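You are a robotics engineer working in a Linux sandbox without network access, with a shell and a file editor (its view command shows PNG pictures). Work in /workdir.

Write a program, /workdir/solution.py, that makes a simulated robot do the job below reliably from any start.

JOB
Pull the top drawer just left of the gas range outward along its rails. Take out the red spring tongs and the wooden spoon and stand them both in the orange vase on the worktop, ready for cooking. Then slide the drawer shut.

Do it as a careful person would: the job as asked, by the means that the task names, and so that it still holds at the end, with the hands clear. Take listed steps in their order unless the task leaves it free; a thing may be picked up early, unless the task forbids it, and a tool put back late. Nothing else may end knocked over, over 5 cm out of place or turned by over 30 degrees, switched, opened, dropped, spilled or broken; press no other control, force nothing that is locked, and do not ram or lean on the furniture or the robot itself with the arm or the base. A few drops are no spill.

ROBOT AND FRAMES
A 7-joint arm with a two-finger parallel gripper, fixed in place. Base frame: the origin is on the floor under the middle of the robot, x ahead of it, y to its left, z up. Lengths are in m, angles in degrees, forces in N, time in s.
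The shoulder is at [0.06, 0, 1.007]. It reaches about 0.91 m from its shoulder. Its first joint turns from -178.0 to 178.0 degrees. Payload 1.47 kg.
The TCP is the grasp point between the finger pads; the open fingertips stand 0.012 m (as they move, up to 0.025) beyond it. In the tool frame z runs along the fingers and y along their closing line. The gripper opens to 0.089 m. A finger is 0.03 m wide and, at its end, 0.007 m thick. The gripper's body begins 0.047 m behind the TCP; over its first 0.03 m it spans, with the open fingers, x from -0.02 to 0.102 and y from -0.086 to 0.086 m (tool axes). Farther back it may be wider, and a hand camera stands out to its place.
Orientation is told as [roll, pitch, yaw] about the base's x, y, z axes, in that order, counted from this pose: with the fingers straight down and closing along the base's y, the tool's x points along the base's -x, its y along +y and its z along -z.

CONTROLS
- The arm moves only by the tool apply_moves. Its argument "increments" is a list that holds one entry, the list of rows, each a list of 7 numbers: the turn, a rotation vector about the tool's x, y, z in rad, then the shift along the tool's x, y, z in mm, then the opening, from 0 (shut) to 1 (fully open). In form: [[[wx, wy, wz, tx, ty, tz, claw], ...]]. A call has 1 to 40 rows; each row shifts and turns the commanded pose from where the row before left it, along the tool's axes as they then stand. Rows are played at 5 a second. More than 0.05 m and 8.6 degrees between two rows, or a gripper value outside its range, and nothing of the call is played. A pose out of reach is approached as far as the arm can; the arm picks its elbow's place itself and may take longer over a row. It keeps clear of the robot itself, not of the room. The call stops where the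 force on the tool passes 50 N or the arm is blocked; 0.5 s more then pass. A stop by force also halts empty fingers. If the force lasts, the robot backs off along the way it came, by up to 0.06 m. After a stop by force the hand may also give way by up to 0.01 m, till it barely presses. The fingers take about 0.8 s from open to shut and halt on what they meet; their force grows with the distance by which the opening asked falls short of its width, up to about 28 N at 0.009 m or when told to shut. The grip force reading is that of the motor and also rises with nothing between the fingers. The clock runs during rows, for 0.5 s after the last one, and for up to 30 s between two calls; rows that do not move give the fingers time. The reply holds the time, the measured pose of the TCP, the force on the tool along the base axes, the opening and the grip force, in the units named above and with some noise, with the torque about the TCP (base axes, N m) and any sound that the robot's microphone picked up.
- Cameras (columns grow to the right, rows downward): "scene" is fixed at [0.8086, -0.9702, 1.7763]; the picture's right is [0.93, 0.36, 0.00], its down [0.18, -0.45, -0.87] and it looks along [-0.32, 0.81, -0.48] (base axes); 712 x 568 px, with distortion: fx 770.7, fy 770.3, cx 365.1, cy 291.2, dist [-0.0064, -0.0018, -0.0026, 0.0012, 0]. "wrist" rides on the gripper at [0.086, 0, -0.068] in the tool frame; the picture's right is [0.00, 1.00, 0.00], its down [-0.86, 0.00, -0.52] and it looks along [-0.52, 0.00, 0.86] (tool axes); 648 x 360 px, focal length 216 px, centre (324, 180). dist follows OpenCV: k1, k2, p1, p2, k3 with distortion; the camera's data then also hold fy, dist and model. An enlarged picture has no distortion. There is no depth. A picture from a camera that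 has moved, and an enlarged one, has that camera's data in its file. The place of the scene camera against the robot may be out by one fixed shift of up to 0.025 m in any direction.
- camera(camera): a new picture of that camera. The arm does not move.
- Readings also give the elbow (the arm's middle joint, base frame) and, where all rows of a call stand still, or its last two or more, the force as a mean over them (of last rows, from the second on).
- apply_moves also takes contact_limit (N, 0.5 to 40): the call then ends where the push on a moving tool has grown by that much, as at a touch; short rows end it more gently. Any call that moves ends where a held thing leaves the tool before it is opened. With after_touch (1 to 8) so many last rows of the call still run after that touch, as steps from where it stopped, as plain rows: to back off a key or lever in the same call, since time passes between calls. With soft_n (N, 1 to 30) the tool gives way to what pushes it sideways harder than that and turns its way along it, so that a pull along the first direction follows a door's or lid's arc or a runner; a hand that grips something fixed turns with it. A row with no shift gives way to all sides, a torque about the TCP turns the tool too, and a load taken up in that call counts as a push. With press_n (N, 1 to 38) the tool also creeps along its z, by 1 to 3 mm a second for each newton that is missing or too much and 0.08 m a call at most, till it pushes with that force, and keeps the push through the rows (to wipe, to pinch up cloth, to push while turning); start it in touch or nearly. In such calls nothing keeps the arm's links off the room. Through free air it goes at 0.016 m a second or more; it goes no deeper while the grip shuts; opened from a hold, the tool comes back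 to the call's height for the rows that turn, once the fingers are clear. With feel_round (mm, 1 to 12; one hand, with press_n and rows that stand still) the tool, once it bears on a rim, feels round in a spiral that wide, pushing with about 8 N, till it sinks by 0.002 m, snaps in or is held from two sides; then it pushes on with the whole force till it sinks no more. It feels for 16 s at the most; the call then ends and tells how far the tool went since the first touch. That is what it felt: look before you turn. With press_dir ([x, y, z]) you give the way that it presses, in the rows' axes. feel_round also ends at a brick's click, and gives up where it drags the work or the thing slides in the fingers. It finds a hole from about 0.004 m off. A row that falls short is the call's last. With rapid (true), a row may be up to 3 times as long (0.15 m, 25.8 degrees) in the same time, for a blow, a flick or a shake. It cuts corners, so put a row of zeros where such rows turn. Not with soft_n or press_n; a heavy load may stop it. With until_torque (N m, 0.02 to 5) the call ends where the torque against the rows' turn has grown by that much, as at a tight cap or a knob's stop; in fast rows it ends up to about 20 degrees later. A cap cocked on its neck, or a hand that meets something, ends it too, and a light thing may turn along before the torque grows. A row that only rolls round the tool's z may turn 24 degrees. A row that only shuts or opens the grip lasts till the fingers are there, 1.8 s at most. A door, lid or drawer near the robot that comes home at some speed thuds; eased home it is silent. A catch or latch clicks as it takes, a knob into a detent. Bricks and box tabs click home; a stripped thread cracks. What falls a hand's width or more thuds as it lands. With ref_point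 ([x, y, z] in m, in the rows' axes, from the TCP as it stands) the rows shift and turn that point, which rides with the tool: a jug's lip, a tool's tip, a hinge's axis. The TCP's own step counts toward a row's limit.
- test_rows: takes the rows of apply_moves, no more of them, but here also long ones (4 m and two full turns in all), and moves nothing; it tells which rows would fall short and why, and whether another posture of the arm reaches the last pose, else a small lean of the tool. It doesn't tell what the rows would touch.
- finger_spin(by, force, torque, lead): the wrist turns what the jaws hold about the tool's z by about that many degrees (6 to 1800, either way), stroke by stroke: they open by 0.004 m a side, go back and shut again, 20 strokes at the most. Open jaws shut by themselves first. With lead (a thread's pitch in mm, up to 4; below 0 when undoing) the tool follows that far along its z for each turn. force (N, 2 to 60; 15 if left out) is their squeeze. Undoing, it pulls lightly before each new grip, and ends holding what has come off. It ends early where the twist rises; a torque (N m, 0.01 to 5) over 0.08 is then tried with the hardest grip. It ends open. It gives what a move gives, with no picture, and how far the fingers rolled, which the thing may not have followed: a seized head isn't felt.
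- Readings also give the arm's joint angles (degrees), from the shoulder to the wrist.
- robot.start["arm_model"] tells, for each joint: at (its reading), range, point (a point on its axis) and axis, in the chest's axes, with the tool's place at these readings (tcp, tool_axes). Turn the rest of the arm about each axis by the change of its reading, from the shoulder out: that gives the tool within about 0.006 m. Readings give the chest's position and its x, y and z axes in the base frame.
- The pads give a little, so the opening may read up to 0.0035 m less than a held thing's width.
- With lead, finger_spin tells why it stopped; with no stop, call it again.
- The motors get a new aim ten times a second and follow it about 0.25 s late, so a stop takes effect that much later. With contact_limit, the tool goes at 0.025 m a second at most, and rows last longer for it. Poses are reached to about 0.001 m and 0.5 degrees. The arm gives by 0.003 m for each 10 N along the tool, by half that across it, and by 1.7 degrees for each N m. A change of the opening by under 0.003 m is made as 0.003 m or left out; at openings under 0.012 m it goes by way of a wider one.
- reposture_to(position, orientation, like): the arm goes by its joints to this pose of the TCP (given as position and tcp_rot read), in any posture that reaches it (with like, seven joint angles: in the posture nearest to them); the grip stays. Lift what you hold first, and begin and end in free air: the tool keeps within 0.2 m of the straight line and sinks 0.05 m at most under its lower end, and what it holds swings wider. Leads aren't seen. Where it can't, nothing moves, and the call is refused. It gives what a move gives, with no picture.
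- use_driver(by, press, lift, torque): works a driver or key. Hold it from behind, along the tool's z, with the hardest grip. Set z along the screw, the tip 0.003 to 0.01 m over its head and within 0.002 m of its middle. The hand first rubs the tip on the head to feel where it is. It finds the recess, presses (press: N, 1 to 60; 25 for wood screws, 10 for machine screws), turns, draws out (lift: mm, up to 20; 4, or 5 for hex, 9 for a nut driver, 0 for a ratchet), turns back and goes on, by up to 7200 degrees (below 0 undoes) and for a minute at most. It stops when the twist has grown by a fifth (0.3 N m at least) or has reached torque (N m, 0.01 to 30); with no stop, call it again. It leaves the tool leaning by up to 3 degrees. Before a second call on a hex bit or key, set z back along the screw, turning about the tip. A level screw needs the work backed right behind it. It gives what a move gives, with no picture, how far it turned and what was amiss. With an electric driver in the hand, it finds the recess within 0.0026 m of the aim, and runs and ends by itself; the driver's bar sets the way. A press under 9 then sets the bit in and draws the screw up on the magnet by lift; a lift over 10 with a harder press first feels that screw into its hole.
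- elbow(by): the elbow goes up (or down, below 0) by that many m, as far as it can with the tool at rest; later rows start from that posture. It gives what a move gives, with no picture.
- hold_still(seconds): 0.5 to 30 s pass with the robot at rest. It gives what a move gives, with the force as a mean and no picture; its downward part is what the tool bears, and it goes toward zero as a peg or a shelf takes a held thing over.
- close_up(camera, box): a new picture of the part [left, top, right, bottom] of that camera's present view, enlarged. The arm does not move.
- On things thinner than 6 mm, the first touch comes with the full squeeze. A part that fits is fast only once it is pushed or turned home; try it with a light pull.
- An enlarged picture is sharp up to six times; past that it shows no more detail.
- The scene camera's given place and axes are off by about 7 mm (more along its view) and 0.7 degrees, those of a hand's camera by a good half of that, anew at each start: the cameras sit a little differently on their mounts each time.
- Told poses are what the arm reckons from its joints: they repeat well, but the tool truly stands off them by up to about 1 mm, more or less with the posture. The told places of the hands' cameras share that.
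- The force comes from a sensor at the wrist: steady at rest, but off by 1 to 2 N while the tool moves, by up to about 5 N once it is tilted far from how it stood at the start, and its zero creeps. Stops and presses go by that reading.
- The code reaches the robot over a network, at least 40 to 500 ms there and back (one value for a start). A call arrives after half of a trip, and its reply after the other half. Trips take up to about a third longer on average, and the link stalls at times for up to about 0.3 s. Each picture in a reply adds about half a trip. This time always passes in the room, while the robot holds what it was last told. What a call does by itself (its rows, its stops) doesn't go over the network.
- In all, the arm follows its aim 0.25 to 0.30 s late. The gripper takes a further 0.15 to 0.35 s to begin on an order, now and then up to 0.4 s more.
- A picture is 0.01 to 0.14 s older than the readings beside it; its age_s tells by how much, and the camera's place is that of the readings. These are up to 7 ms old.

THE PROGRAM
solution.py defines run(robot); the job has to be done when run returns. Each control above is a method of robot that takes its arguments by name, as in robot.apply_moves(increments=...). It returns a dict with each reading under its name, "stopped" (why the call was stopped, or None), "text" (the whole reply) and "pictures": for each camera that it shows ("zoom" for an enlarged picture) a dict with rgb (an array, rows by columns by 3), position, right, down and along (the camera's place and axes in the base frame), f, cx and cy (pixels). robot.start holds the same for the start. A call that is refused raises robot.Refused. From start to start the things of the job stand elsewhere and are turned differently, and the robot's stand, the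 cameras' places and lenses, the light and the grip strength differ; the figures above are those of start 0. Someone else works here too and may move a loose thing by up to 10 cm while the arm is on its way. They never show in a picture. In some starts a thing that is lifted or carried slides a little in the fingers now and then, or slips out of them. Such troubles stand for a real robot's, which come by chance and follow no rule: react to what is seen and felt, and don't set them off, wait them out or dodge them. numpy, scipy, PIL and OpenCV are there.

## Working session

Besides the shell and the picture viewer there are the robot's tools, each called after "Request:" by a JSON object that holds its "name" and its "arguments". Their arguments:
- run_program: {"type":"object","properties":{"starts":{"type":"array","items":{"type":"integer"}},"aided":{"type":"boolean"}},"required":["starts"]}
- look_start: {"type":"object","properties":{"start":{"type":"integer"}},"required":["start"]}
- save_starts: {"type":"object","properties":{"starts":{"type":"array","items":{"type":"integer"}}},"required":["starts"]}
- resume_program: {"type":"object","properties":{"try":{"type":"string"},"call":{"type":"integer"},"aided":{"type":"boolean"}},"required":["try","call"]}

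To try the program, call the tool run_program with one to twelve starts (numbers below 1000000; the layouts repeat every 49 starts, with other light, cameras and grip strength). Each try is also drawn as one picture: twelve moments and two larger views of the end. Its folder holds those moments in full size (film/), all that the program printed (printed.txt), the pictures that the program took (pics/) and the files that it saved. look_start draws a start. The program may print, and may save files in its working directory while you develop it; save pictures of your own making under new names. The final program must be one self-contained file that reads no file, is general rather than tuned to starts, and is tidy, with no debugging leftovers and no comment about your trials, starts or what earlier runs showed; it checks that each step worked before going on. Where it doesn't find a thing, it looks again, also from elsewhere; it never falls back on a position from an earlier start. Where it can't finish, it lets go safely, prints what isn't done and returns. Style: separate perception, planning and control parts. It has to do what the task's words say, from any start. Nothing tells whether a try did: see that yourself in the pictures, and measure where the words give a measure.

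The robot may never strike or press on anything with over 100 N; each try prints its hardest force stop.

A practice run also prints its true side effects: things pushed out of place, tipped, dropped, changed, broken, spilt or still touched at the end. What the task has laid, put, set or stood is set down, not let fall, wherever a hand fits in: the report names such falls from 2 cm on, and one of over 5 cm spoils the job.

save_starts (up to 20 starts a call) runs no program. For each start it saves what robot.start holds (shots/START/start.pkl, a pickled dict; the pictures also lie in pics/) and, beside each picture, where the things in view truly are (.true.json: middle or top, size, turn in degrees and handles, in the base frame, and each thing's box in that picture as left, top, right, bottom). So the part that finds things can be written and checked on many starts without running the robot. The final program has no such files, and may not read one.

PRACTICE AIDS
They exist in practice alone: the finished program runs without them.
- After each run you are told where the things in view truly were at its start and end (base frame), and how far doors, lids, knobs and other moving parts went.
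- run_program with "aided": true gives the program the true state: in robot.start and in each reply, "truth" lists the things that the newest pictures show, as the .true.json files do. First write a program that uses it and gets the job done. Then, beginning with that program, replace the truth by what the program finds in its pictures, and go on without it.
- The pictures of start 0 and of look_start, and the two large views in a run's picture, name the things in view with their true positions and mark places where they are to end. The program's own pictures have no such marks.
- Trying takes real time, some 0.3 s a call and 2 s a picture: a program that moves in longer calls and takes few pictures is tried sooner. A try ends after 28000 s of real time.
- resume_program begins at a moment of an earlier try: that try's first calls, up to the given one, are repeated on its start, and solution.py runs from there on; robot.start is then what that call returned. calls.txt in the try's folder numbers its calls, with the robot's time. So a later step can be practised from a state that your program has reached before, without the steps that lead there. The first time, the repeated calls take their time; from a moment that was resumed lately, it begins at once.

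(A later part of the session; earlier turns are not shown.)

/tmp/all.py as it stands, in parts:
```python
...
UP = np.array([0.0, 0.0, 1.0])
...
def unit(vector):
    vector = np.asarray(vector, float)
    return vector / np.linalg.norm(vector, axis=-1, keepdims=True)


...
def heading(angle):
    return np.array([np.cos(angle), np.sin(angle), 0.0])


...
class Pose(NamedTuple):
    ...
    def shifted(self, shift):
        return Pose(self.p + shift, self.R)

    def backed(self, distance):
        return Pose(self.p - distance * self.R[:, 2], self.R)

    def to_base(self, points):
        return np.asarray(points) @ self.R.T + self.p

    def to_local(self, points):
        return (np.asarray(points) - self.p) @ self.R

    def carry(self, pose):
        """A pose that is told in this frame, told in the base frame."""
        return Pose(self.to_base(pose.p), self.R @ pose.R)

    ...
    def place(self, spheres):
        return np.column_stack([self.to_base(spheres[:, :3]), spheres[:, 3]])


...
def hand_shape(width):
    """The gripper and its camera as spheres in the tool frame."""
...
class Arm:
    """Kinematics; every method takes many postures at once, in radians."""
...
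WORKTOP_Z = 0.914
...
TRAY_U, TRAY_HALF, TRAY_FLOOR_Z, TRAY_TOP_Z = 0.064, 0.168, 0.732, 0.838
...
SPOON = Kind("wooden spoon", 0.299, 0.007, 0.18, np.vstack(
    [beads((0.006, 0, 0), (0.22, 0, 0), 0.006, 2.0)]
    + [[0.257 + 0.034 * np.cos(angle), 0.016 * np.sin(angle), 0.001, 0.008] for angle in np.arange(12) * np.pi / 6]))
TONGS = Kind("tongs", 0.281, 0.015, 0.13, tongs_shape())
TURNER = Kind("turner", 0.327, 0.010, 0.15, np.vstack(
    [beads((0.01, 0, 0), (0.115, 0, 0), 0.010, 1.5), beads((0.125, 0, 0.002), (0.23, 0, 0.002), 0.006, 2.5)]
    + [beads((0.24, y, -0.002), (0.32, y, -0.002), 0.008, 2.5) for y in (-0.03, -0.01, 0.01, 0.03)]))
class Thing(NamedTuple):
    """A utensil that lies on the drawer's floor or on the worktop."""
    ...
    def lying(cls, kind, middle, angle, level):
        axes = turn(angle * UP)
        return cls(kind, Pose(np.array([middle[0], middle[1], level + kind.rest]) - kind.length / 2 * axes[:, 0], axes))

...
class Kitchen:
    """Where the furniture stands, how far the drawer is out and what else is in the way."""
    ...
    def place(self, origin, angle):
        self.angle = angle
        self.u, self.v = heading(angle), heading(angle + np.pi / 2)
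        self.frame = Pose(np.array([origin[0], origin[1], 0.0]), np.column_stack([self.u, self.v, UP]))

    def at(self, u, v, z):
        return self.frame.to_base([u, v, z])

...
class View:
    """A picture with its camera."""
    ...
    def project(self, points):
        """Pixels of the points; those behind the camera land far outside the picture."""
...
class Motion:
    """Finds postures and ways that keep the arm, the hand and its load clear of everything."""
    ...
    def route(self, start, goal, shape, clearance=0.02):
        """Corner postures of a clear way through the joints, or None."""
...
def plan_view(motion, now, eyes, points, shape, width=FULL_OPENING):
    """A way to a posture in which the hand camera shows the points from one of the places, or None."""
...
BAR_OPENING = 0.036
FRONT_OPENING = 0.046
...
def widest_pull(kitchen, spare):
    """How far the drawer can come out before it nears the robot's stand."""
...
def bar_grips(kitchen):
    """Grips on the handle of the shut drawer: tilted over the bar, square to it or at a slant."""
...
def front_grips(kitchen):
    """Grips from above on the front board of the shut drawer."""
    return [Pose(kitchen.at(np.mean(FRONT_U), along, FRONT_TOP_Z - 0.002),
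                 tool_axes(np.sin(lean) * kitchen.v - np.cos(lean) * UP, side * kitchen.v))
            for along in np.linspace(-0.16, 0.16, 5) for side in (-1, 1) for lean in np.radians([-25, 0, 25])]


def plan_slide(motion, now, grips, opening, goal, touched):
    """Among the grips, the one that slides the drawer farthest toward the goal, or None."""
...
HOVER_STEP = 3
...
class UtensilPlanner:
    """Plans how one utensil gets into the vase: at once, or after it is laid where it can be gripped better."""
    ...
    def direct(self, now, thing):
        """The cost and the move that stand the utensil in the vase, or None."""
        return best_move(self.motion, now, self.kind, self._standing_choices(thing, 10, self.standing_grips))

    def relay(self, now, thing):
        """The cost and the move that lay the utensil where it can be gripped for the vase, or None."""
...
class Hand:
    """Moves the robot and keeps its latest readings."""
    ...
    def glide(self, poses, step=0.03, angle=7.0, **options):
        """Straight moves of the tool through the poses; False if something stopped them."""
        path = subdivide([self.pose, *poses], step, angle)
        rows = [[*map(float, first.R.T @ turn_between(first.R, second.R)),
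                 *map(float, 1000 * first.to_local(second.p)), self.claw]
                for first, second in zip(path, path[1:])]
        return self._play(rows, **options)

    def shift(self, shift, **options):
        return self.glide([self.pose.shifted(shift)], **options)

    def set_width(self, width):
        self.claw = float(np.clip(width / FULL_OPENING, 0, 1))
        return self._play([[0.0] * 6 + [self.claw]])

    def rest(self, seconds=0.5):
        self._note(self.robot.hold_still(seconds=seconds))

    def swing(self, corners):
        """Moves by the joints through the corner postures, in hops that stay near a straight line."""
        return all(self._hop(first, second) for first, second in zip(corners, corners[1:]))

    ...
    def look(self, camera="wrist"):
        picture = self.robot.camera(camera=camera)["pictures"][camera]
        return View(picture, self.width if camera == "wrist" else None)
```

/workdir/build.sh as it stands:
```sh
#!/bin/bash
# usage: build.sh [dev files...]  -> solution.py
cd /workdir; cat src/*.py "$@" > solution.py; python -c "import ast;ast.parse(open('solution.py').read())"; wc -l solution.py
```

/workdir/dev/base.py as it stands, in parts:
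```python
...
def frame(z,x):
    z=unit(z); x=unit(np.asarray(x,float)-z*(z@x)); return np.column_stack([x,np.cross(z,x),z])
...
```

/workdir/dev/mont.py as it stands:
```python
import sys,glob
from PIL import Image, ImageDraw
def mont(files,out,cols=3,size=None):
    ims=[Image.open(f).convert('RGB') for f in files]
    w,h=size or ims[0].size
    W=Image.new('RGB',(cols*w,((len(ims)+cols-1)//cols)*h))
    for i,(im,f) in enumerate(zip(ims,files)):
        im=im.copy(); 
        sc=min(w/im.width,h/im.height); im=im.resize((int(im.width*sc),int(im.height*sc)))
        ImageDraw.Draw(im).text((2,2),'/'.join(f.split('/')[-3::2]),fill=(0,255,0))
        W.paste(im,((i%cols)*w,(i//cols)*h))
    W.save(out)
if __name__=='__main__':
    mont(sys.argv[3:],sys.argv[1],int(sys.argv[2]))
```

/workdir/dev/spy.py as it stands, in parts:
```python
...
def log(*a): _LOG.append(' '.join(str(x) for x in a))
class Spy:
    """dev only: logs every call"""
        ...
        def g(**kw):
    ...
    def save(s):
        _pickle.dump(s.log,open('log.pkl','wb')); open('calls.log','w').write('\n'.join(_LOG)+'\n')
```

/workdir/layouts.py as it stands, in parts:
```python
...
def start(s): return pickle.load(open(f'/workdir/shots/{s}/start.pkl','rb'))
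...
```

```bash
cd /workdir && cat > dev/p7.py <<'EOF'
def true_thing(robot,k,kind):
    t=robot.truth.get(kind.name)
    if not t: return None
    a=np.radians(t['yaw']); c=np.array(t['centre'])
    if kind is TONGS:
        h=np.array(t['handles'][0]); s=np.sign((h-c)@heading(a+np.pi/2))
        c=c+s*.014*heading(a+np.pi/2)-.0065*heading(a)
    log('   true',kind.name,np.round(k.frame.to_local(c),3),'yaw%.0f'%(t['yaw']-np.degrees(k.angle)),'tilt',t['tilt'],t['foot_top_z'])
    return Thing.lying(kind,c,a,WORKTOP_Z if c[2]>.9 else TRAY_FLOOR_Z)
def inhand(robot,hand,kind,tag):
    t=robot.truth[kind.name]; c=hand.pose.to_local(t['centre']); h=hand.pose.to_local(t['handles'][0])
    log('   inhand',tag,np.round(c*1000),np.round(h*1000),'w',hand.width); return c,h
def do_slide(hand,motion,plan):
    k=motion.kitchen; sh=hand_shape(plan.opening)
    hand.set_width(plan.opening)
    way=motion.route(hand.q,plan.posture,sh)
    assert hand.swing(way)
    hand.glide([plan.grip],step=0.01)
    hand.set_width(0); p0=hand.pose.p; s0=k.pull
    ok=hand.shift(-(plan.goal-s0)*k.u,step=0.012); F=hand.force@k.u
    k.pull=s0+(p0-hand.pose.p)@k.u-0.004*np.sign(plan.goal-s0)
    hand.set_width(plan.opening)
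    hand.glide([hand.pose.backed(0.07)])
    return ok
def view(hand,m,eyes,pts,tag):
    k=m.kitchen
    way=plan_view(m,hand.q,[k.at(*e) for e in eyes],k.frame.to_base(pts),hand_shape(hand.width),hand.width)
    if way and hand.swing(way): log('TAG',tag); hand.look()
    else: print('noview',tag)
def zoom_vase(robot,k):
    sv=View(robot.start['pictures']['scene']); c=sv.project(k.vase+[0,0,.14]); r=.27*sv.focal[0]/np.linalg.norm(k.vase-sv.camera.p)
    robot.close_up(camera='scene',box=[int(max(0,c[0]-r)),int(max(0,c[1]-r)),int(min(sv.size[0],c[0]+r)),int(min(sv.size[1],c[1]+r))])
def refresh(robot,k,done):
    T={}
    for kind in (TONGS,SPOON,TURNER):
        if kind.name not in done:
            T[kind.name]=true_thing(robot,k,kind)
            if T[kind.name]: k.loose[kind.name]=T[kind.name].spheres
    k.vase=np.array(robot.truth['vase']['centre'])
    return T
def do_move(robot,hand,m,kind,thing,mv,done):
    k=m.kitchen; g=mv.grip
    hand.set_width(g.opening)
    way=m.route(hand.q,mv.pick.first,hand_shape(g.opening))
    if not way or not hand.swing(way): return 'noway'
    log('TAG pregrasp'); hand.look()
    def moved():
        t=true_thing(robot,k,kind); return np.linalg.norm(t.ends-thing.ends,axis=1).max()
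    if moved()>.004: return 'moved@pre %.3f'%moved()
    if not hand.glide(mv.pick.way_in[:-2]) or not hand.glide(mv.pick.way_in[-2:],contact_limit=5) or moved()>.004:
        r='touch/moved@grip %.3f'%moved(); hand.glide(mv.pick.way_in[::-1][2:]); return r
    log('TAG atgrip'); hand.look()
    hand.set_width(0); c0,h0=inhand(robot,hand,kind,'closed'); w=hand.width
    k.loose.pop(kind.name)
    if not hand.glide(mv.pick.way_out[:3],step=.01) or not hand.glide(mv.pick.way_out[3:],step=.02): inhand(robot,hand,kind,'lost'); hand.rest(1); return 'lost@lift '+hand.stopped[:30]
    log('TAG lifted'); hand.look(); c1,h1=inhand(robot,hand,kind,'lifted')
    if not hand.swing([hand.q]+mv.carry[1:]): inhand(robot,hand,kind,'lost'); hand.rest(1); return 'lost@carry '+hand.stopped[:30]
    if mv.laid:
        ok=hand.glide(mv.put.way_in[:-2],step=.02); c2,h2=inhand(robot,hand,kind,'carried')
        if ok: hand.glide(mv.put.way_in[-2:]+[mv.put.way_in[-1].shifted(-.004*UP)],contact_limit=3)
        hand.set_width(g.opening); hand.glide(mv.put.way_out[1:]); r='laid'
    else:
        if not hand.glide(mv.put.way_in[:HOVER_STEP+1],step=.02): hand.rest(1); return 'lost@hover '+hand.stopped[:30]
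        log('TAG hover'); hand.look(); zoom_vase(robot,k); c2,h2=inhand(robot,hand,kind,'hover')
        dv=np.array(robot.truth['vase']['centre'])-k.vase
        if np.linalg.norm(dv)>.003: print('VASEMOVED',dv.round(3),end=' ')
        end=mv.put.way_in[-1]; axis=end.R@g.held.R[:,0]
        hand.glide([p.shifted(dv) for p in mv.put.way_in[HOVER_STEP+1:]+[end.shifted(-.015*axis)]],contact_limit=3)
        dz=hand.pose.p[2]-end.p[2]; inhand(robot,hand,kind,'down')
        hand.set_width(g.opening); sh=hand.pose.p-end.p; hand.glide([p.shifted(sh) for p in mv.put.way_out[1:]],step=.015)
        log('TAG stood'); hand.look(); zoom_vase(robot,k); t=robot.truth[kind.name]; log('   stood',t)
        st=end.carry(g.held); k.loose[kind.name]=st.place(kind.shape); done.add(kind.name)
        k.leaning=unit(st.R[:,0]*[1,1,0]); r='stood dz%.0f foot%.3f'%(dz*1000,t['foot_top_z'][0])
    return r+' w%.0f slip %s/%s'%(w*1000,np.round((c1-c0)*1000).astype(int).tolist(),np.round((c2-c1)*1000).astype(int).tolist())
def gdesc(g):
    c=g.tool.p+g.tool.R[:,2]*g.tool.p[2]/-g.tool.R[2,2]
    return 'L%.0f y%.0f t%.0f c%d r%.0f'%(c[0]*1e3,c[1]*1e3,np.degrees(np.arcsin(-g.tool.R[0,2])),np.sign(g.tool.R[0,0]),np.degrees(np.arctan2(g.tool.R[1,2],-g.tool.R[2,2])))
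def run(robot):
    robot=Spy(robot)
    try:
        arm=Arm(robot.start); hand=Hand(robot,arm)
        dr=robot.truth['pan cabinet right drawer']; H=np.array(dr['handles'][0]); u=-unit(dr['axis'])
        k=Kitchen(H,np.arctan2(u[1],u[0])); k.vase=np.array(robot.truth['vase']['centre']); m=Motion(arm,k)
        GOAL=min(0.39,widest_pull(k,0.006))
        plan=plan_slide(m,hand.q,bar_grips(k),BAR_OPENING,GOAL,('bar',))
        ok=do_slide(hand,m,plan)
        if ok and k.pull<GOAL-0.015:
            plan=plan_slide(m,hand.q,front_grips(k),FRONT_OPENING,GOAL,('front',))
            if plan: ok=do_slide(hand,m,plan)
        d=k.pull; done=set()
        view(hand,m,[(-d/2+0.02,v,z) for z in (1.04,1.09) for v in (0,-.04,.04)],[(u,v,.735) for u in (0.07-d,0.03) for v in (-.16,0,.16)],'top')
        k.pull=robot.truth['pan cabinet right drawer']['now']
        for kind in (TONGS,SPOON):
            for attempt in range(5):
                T=refresh(robot,k,done); P=UtensilPlanner(m,kind); th=T[kind.name]
                r=P.direct(hand.q,th) or P.relay(hand.q,th)
                if not r: print(kind.name,'NOPLAN'); break
                log('PLAN',kind.name,gdesc(r[1].grip)); print(kind.name[:3],gdesc(r[1].grip),do_move(robot,hand,m,kind,th,r[1],done))
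                if kind.name in done: break
                hand.look('scene')
            if kind is TONGS: view(hand,m,[(-d/2+0.02,v,z) for z in (1.04,1.09) for v in (0,-.04,.04)],[(u,v,.735) for u in (0.07-d,0.03) for v in (-.16,0,.16)],'top')
    finally: robot.save()
EOF
./build.sh dev/spy.py dev/p7.py
```

```text
1231 solution.py
```

Request:
{"name": "run_program", "arguments": {"starts": [1,14], "aided": true}}

```text
start 1: the program ran to its end; ended at 101 s after 54 calls; force stops 0; side effects: none; picture: runs/012_start1/film.png
truly, at the start (base frame, m): pan cabinet right drawer middle [0.746, 0.469, 0.77], slid to 0.0 (shut 0.0, open 0.4); vase middle [0.665, 0.354, 1.0], turned 62.0 degrees
truly, at the end (base frame, m): pan cabinet right drawer middle [0.474, 0.196, 0.77], slid to 0.3855 (shut 0.0, open 0.4); tongs middle [0.673, 0.371, 1.061], turned 37.0 degrees; vase middle [0.665, 0.354, 1.0], turned 61.0 degrees; wooden spoon middle [0.656, 0.364, 1.101], turned 79.0 degrees
truly, parts that move: pan cabinet right drawer slides from 0 (shut) to 400 (open) mm: 0 at the start, 0 to 385.5 on the way, 385.5 at the end; left front burner knob turns from 0 (shut) to 180 (open) degrees: 0 at the start, 0 to 0 on the way, 0 at the end; left rear burner knob turns from 0 (shut) to 180 (open) degrees: 0 at the start, 0 to 0 on the way, 0 at the end; pan cabinet right door turns from 0 (shut) to 100 (open) degrees: 0 at the start, 0 to 0 on the way, 0 at the end
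solution.py:1081: UserWarning: Gimbal lock detected. Setting third angle to zero since it is not possible to uniquely determine all angles.
  return all(self._hop(first, second) for first, second in zip(corners, corners[1:]))
ton L215 y-27 t-0 c-1 r0 stood dz-1 foot0.924 w6 slip [1, 0, 0]/[-1, -1, 1]
woo L200 y0 t-15 c1 r0 stood dz32 foot0.949 w11 slip [0, 0, 0]/[0, 1, -1]

start 14: the program crashed; ended at 91 s after 49 calls; force stops 0; side effects: none; picture: runs/012_start14/film.png
truly, at the start (base frame, m): pan cabinet right drawer middle [0.246, 0.659, 0.77], slid to 0.0 (shut 0.0, open 0.4); vase middle [0.118, 0.776, 1.0], turned 141.0 degrees
truly, at the end (base frame, m): pan cabinet right drawer middle [0.246, 0.419, 0.77], slid to 0.2403 (shut 0.0, open 0.4); tongs middle [0.066, 0.674, 1.02], turned -116.0 degrees; vase middle [0.118, 0.776, 1.0], turned 141.0 degrees; wooden spoon middle [0.228, 0.483, 0.74], turned 90.0 degrees; turner middle [0.136, 0.486, 0.742], turned 90.0 degrees; rubber glove middle [-0.145, 0.458, 0.905]
truly, parts that move: pan cabinet right drawer slides from 0 (shut) to 400 (open) mm: 0 at the start, 0 to 240.3 on the way, 240.3 at the end; left front burner knob turns from 0 (shut) to 180 (open) degrees: 0 at the start, 0 to 0 on the way, 0 at the end; left rear burner knob turns from 0 (shut) to 180 (open) degrees: 0 at the start, 0 to 0 on the way, 0 at the end; pan cabinet right door turns from 0 (shut) to 100 (open) degrees: 0 at the start, 0 to 0 on the way, 0 at the end
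ton L215 y0 t30 c1 r-12 stood dz143 foot0.914 w10 slip [1, 0, 5]/[2, -1, 8]
Traceback (most recent call last):
  File "solution.py", line 1227, in run
    log('PLAN',kind.name,gdesc(r[1].grip)); print(kind.name[:3],gdesc(r[1].grip),do_move(robot,hand,m,kind,th,r[1],done))
                                                                                 ~~~~~~~^^^^^^^^^^^^^^^^^^^^^^^^^^^^^^^^
  File "solution.py", line 1184, in do_move
    if not hand.glide(mv.pick.way_out[:3],step=.01) or not hand.glide(mv.pick.way_out[3:],step=.02): inhand(robot,hand,kind,'lost'); hand.rest(1); return 'lost@lift '+hand.stopped[:30]
                                                                                                                                                                       ~~~~~~~~~~~~^^^^^
TypeError: 'NoneType' object is not subscriptable
```

```bash
cd /workdir; cut -c1-230 runs/012_start1/calls.log | sed -n '12,200p' | grep -v repos; echo; cut -c1-260 runs/012_start14/calls.log | sed -n '14,200p' | grep -v repos
```

```text
   true tongs [-0.049 -0.106  0.747] yaw-173 tilt 0 [0.732, 0.762]
   true wooden spoon [-0.156  0.02   0.74 ] yaw0 tilt 0 [0.732, 0.748]
   true turner [-0.156  0.11   0.742] yaw0 tilt 0 [0.732, 0.752]
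PLAN tongs L215 y-27 t-0 c-1 r0
  #12 apply t28 cpu2 [0.4953, 0.1207, 0.9383] F [0.3, -0.3, 0.3] w 0.0235 q [17, -2, -14, 127, 34, 59, -106]    
TAG pregrasp
   true tongs [-0.049 -0.106  0.747] yaw-173 tilt 0 [0.732, 0.762]
  #15 apply t33  [0.5618, 0.1606, 0.7952] F [0.1, 0.1, 0.1] w 0.0235 q [46, 28, -30, 114, 20, 43, -48]    
  #16 apply t35  [0.562, 0.1601, 0.7588] F [0.3, -0.3, 0.2] w 0.0235 q [44, 32, -27, 114, 23, 39, -50]  {'contact_limit': 5}  
   true tongs [-0.049 -0.106  0.747] yaw-173 tilt 0 [0.732, 0.762]
TAG atgrip
  #18 apply t37  [0.562, 0.1602, 0.7592] F [-0.4, 0.0, 0.6] w 0.0055 q [44, 32, -27, 114, 23, 39, -50]    
   inhand closed [71. 37. 11.] [102.  21.  11.] w 0.0055
  #19 apply t38  [0.5621, 0.1612, 0.7947] F [0.1, -0.1, -1.3] w 0.0055 q [47, 28, -31, 114, 20, 43, -48]    
  #20 apply t42  [0.4367, 0.0674, 1.0] F [0.1, 0.3, -1.5] w 0.0055 q [50, -22, -35, 129, -13, 70, -30]    
TAG lifted
   inhand lifted [72. 37. 11.] [102.  21.  11.] w 0.0055
  #24 apply t48  [0.6664, 0.3263, 1.325] F [-0.3, -0.3, -1.4] w 0.0055 q [59, 7, -34, 88, -101, 16, -75]    
TAG hover
   inhand hover [71. 36. 12.] [102.  19.  12.] w 0.0055
  #27 apply t57  [0.6752, 0.3296, 1.1331] F [-0.5, 1.2, 0.5] w 0.0055 q [60, 14, -32, 101, -127, 21, -42]  {'contact_limit': 3} STOP stopped in row 13: the force on the tool changed by as much as was asked; the commanded pose now 
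   inhand down [70. 38. 11.] [102.  21.  10.] w 0.0055
  #28 apply t58  [0.6757, 0.3287, 1.1332] F [-0.5, -0.3, 0.0] w 0.024 q [59, 14, -32, 101, -126, 20, -42]    
  #29 apply t60  [0.5719, 0.3103, 1.1638] F [-0.5, -0.1, -0.2] w 0.024 q [65, -10, -27, 122, -119, 33, -57]    
TAG stood
   stood {'name': 'tongs', 'centre': [0.673, 0.371, 1.061], 'size': [0.269, 0.045, 0.03], 'yaw': 37.0, 'tilt': 80, 'foot_top_z': [0.924, 1.197], 'handles': [[0.672, 0.353, 1.03]]}
TAG top
   true wooden spoon [-0.156  0.02   0.74 ] yaw0 tilt 0 [0.732, 0.748]
   true turner [-0.156  0.11   0.742] yaw0 tilt 0 [0.732, 0.752]
PLAN wooden spoon L200 y0 t-15 c1 r0
  #35 apply t69 cpu4 [0.4754, 0.1401, 0.9437] F [0.3, -0.3, 0.3] w 0.0299 q [67, -17, -55, 136, 12, 46, -87]    
TAG pregrasp
   true wooden spoon [-0.156  0.02   0.74 ] yaw0 tilt 0 [0.732, 0.748]
  #38 apply t74  [0.497, 0.247, 0.797] F [0.1, -0.4, 0.3] w 0.0299 q [39, 16, -9, 134, 22, 17, -35]    
  #39 apply t76  [0.4956, 0.2474, 0.7629] F [0.1, -0.1, 0.3] w 0.0299 q [37, 21, -5, 133, 26, 12, -38]  {'contact_limit': 5}  
   true wooden spoon [-0.156  0.02   0.74 ] yaw0 tilt 0 [0.732, 0.748]
TAG atgrip
  #41 apply t78  [0.4955, 0.2473, 0.7631] F [0.2, 0.0, 0.1] w 0.0108 q [37, 21, -5, 133, 26, 12, -38]    
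   inhand closed [-48.   1.  11.] [-106.    1.   -3.] w 0.0108
  #42 apply t80  [0.4966, 0.2465, 0.7973] F [0.2, -0.1, -0.4] w 0.0108 q [40, 16, -10, 134, 21, 17, -33]    
  #43 apply t83  [0.4974, 0.2477, 1.0053] F [0.1, -0.1, -0.5] w 0.0108 q [41, -5, -12, 121, 4, 50, -19]    
TAG lifted
   inhand lifted [-48.   0.  11.] [-106.   -0.   -3.] w 0.0108
  #47 apply t90  [0.6322, 0.3395, 1.3035] F [-0.4, -0.4, -0.6] w 0.0108 q [154, -40, -92, 107, 16, -52, -57]    
TAG hover
   inhand hover [-48.   1.  11.] [-106.    0.   -3.] w 0.0108
  #50 apply t98  [0.6333, 0.3485, 1.1456] F [-0.3, 0.1, 0.3] w 0.0108 q [160, -55, -104, 116, -1, -65, -57]  {'contact_limit': 3} STOP stopped in row 11: the force on the tool changed by as much as was asked; the commanded pose no
   inhand down [-48.   0.  11.] [-105.    1.   -4.] w 0.0108
  #51 apply t99  [0.6335, 0.3484, 1.1458] F [-0.4, -0.2, 0.1] w 0.0297 q [160, -54, -104, 117, 0, -65, -58]    
  #52 apply t101  [0.5426, 0.2957, 1.1774] F [-0.5, -0.7, -0.1] w 0.0297 q [139, -42, -86, 139, 10, -69, -54]    
TAG stood
   stood {'name': 'wooden spoon', 'centre': [0.656, 0.363, 1.101], 'size': [0.299, 0.048, 0.016], 'yaw': 79.0, 'tilt': 84, 'foot_top_z': [0.949, 1.252], 'handles': [[0.655, 0.356, 1.042]]}

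   true wooden spoon [0.049 0.02  0.74 ] yaw0 tilt 0 [0.732, 0.748]
   true turner [0.049 0.11  0.742] yaw0 tilt 0 [0.732, 0.752]
PLAN tongs L215 y0 t30 c1 r-12
  #13 apply t26 cpu3 [0.2745, 0.2883, 0.9427] F [0.9, 0.3, -0.1] w 0.0792 q [6, -33, 32, 151, 50, 60, -82]    
TAG pregrasp
   true tongs [ 0.069 -0.072  0.747] yaw-188 tilt 0 [0.732, 0.762]
  #19 apply t36  [0.3099, 0.4205, 0.8011] F [1.0, 0.3, -0.2] w 0.0792 q [11, 19, 46, 138, 54, 12, 102]    
  #20 apply t38  [0.3101, 0.4205, 0.7666] F [0.8, 0.3, -0.2] w 0.0792 q [11, 27, 47, 136, 56, 6, 97]  {'contact_limit': 5}  
   true tongs [ 0.069 -0.072  0.747] yaw-188 tilt 0 [0.732, 0.762]
TAG atgrip
  #22 apply t40  [0.3113, 0.4208, 0.7678] F [0.0, 1.0, 0.0] w 0.0096 q [10, 27, 48, 136, 57, 6, 96]   STOP stopped in row 1: the held thing left the tool; the commanded pose is now the measured one 
   inhand closed [-61.   2.  58.] [-89.  13.  75.] w 0.0096
  #23 apply t42  [0.3113, 0.4201, 0.801] F [0.9, 0.3, -1.6] w 0.0096 q [11, 19, 46, 138, 55, 12, 102]    
  #24 apply t48  [0.3121, 0.1079, 1.1372] F [0.0, 0.0, -1.3] w 0.0096 q [6, -32, 12, 116, 4, 102, 120]    
TAG lifted
   inhand lifted [-60.   2.  63.] [-88.  12.  82.] w 0.0096
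  #28 apply t54  [0.1119, 0.6995, 1.3246] F [1.0, 1.6, -2.6] w 0.0092 q [55, 12, 40, 80, -65, 31, 66]    
TAG hover
   inhand hover [-58.   1.  71.] [-84.  11.  93.] w 0.0092
  #31 apply t57  [0.1108, 0.7091, 1.2863] F [1.3, 0.9, -0.5] w 0.0092 q [56, 14, 38, 84, -70, 28, 73]  {'contact_limit': 3} STOP stopped in row 3: the force on the tool changed by as much as was asked; the commanded pose now lies on the ro 
   inhand down [-56.   2.  73.] [-82.  11.  95.] w 0.0092
  #32 apply t59  [0.1116, 0.7091, 1.2866] F [0.8, 0.5, 0.6] w 0.0792 q [56, 14, 38, 84, -70, 28, 72]    
  #33 apply t63  [0.0681, 0.6134, 1.3179] F [1.3, 1.2, -0.5] w 0.0792 q [50, 1, 47, 82, -32, 54, 40]    ['heard: thud']
TAG stood
   stood {'name': 'tongs', 'centre': [0.066, 0.674, 1.02], 'size': [0.269, 0.045, 0.03], 'yaw': -116.0, 'tilt': 135, 'foot_top_z': [0.914, 1.127], 'handles': [[0.089, 0.688, 1.043]]}
TAG top
   true wooden spoon [0.049 0.02  0.74 ] yaw0 tilt 0 [0.732, 0.748]
   true turner [0.049 0.11  0.742] yaw0 tilt 0 [0.732, 0.752]
PLAN wooden spoon L100 y0 t-30 c-1 r0
  #38 apply t72 cpu3 [0.1884, 0.3443, 0.9969] F [0.3, 0.4, -0.3] w 0.03 q [51, -32, 25, 143, -6, 56, 77]    
TAG pregrasp
   true wooden spoon [0.049 0.02  0.74 ] yaw0 tilt 0 [0.732, 0.748]
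  #44 apply t83  [0.2259, 0.4227, 0.7994] F [1.1, 0.4, -0.1] w 0.03 q [150, -93, -95, 145, -110, 63, -151]    
  #45 apply t85  [0.2258, 0.4223, 0.7629] F [1.0, 0.3, 0.0] w 0.03 q [150, -94, -101, 144, -115, 60, -151]  {'contact_limit': 5}  
   true wooden spoon [0.049 0.02  0.74 ] yaw0 tilt 0 [0.732, 0.748]
TAG atgrip
  #47 apply t87  [0.2258, 0.4222, 0.7632] F [1.2, 0.4, 0.1] w 0.0125 q [150, -94, -101, 144, -115, 60, -151]    
   inhand closed [-44.  -0.  52.] [ 9. -0. 23.] w 0.0125
  #48 apply t89  [0.2262, 0.4221, 0.7986] F [1.0, 0.5, -0.2] w 0.0 q [150, -93, -94, 145, -109, 63, -151]   STOP stopped in row 5: the held thing left the tool; the commanded pose is now the measured one 
   inhand lost [-24.  -2.  81.] [28. -2. 53.] w 0.0
  #49 hold_ t91  [0.2263, 0.4221, 0.7985] F [0.9, 0.3, -0.1] w 0.0 q [150, -93, -95, 145, -109, 63, -151]    
```

View /workdir/runs/012_start1/film.png

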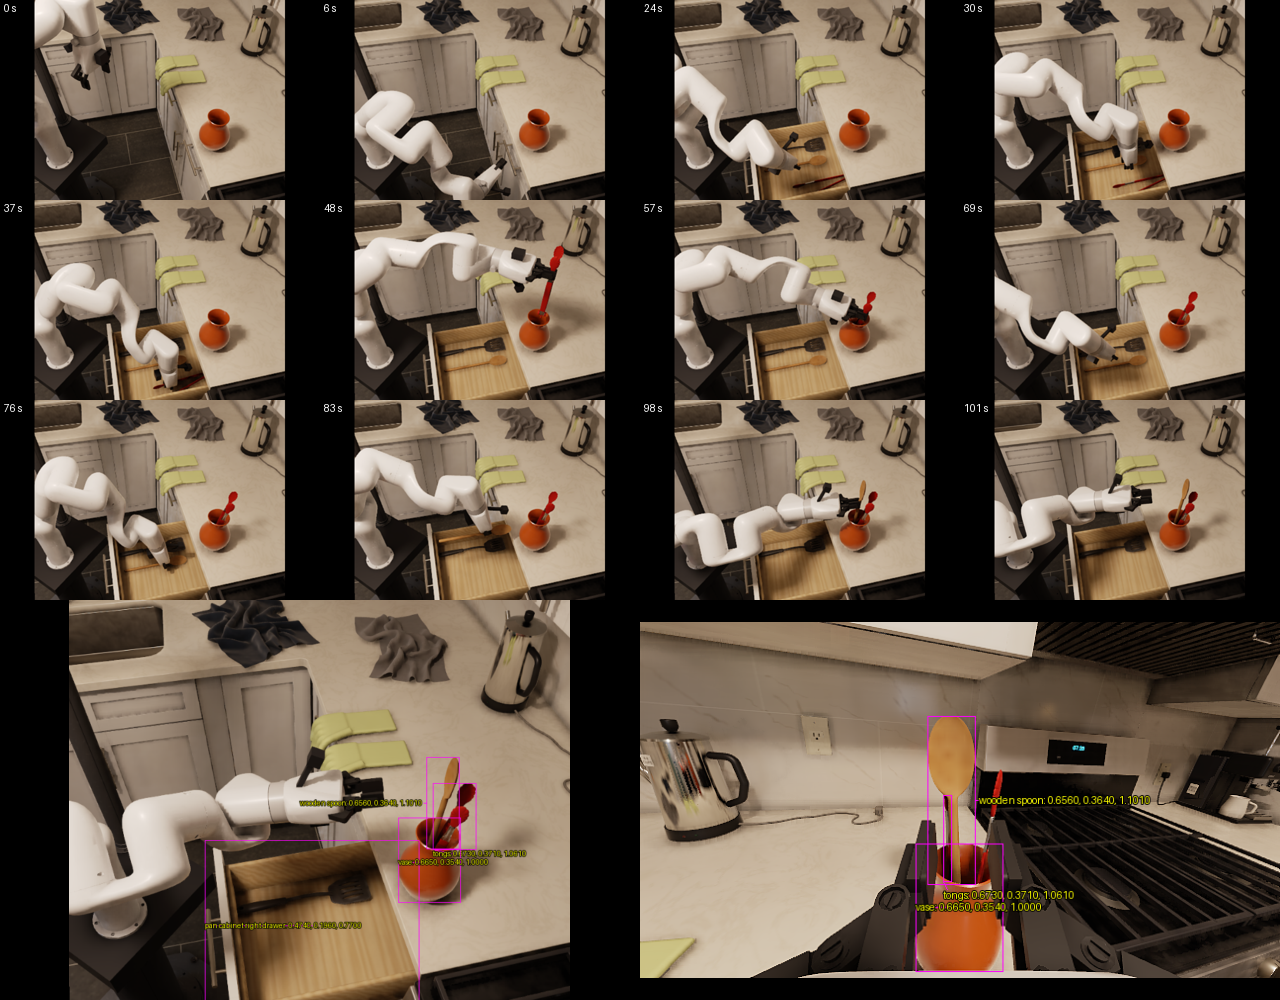

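```bash
cd /workdir && ls -l --time-style=full-iso runs/012_start1 runs/012_start14 runs/011_start1 | cut -c30-120; ls -l --time-style=full-iso runs/012_start1/pics/*.png | cut -c38-120; for s in 0 1 3 4 17 20 24 25 26 34 41 45; do stat -c '%y %n' runs/010_start$s/solution.py runs/010_start$s/log.pkl | cut -c12-19 | tr '\n' ' '; echo; done; head -5 runs/012_start1/calls.txt
```

```text
456 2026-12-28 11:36:43.476312405 +0000 calls.log
165 1970-01-01 00:00:00.000000000 +0000 calls.txt
096 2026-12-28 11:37:13.493536533 +0000 film
166 1970-01-01 00:00:00.000000000 +0000 film.png
357 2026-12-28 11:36:43.473635033 +0000 log.pkl
096 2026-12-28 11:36:43.460346384 +0000 pics
248 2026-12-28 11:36:43.469535267 +0000 printed.txt
060 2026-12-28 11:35:41.919569487 +0000 solution.py



6136 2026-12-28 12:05:13.090285726 +0000 calls.log
1117 1970-01-01 00:00:00.000000000 +0000 calls.txt
4096 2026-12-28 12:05:43.653608665 +0000 film
9534 1970-01-01 00:00:00.000000000 +0000 film.png
3953 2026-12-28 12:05:13.089607376 +0000 log.pkl
4096 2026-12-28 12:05:13.069607375 +0000 pics
 376 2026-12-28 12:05:13.081607375 +0000 printed.txt
1272 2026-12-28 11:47:35.098360531 +0000 solution.py



5777 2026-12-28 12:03:38.256212645 +0000 calls.log
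1028 1970-01-01 00:00:00.000000000 +0000 calls.txt
4096 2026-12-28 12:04:23.405605280 +0000 film
0111 1970-01-01 00:00:00.000000000 +0000 film.png
7131 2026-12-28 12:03:38.253603376 +0000 log.pkl
4096 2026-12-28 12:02:46.943732554 +0000 pics
1075 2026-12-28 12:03:38.257603376 +0000 printed.txt
1272 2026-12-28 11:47:39.679601298 +0000 solution.py
01-01 00:00:00.000000000 +0000 runs/012_start1/pics/000_scene.png
01-01 00:00:00.000000000 +0000 runs/012_start1/pics/000_wrist.png
01-01 00:00:00.000000000 +0000 runs/012_start1/pics/014_wrist.png
01-01 00:00:00.000000000 +0000 runs/012_start1/pics/018_wrist.png
01-01 00:00:00.000000000 +0000 runs/012_start1/pics/021_wrist.png
01-01 00:00:00.000000000 +0000 runs/012_start1/pics/027_wrist.png
01-01 00:00:00.000000000 +0000 runs/012_start1/pics/032_wrist.png
01-01 00:00:00.000000000 +0000 runs/012_start1/pics/033_zoom.png
01-01 00:00:00.000000000 +0000 runs/012_start1/pics/038_wrist.png
01-01 00:00:00.000000000 +0000 runs/012_start1/pics/039_zoom.png
01-01 00:00:00.000000000 +0000 runs/012_start1/pics/043_wrist.png
01-01 00:00:00.000000000 +0000 runs/012_start1/pics/047_wrist.png
01-01 00:00:00.000000000 +0000 runs/012_start1/pics/051_wrist.png
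01-01 00:00:00.000000000 +0000 runs/012_start1/pics/056_wrist.png
01-01 00:00:00.000000000 +0000 runs/012_start1/pics/061_wrist.png
01-01 00:00:00.000000000 +0000 runs/012_start1/pics/062_zoom.png
01-01 00:00:00.000000000 +0000 runs/012_start1/pics/067_wrist.png
01-01 00:00:00.000000000 +0000 runs/012_start1/pics/068_zoom.png
11:14:34 11:21:20 
11:15:41 11:21:48 
11:17:11 11:26:40 
11:14:33 11:20:54 
11:15:41 11:21:12 
11:14:32 11:20:38 
11:17:13 11:23:30 
11:17:06 11:22:31 
11:15:47 11:23:27 
11:14:33 11:23:46 
11:15:47 11:23:54 
11:17:05 11:25:36 
1 2.2 s apply_moves
2 4.5 s reposture_to
3 5.8 s reposture_to
4 7.9 s apply_moves
5 9.3 s apply_moves
```

```bash
cd /workdir && python dev/mont.py /tmp/v/a.png 3 $(ls runs/012_start14/pics/*.png | sed -n '3,14p')
```

```text
(no output)
```

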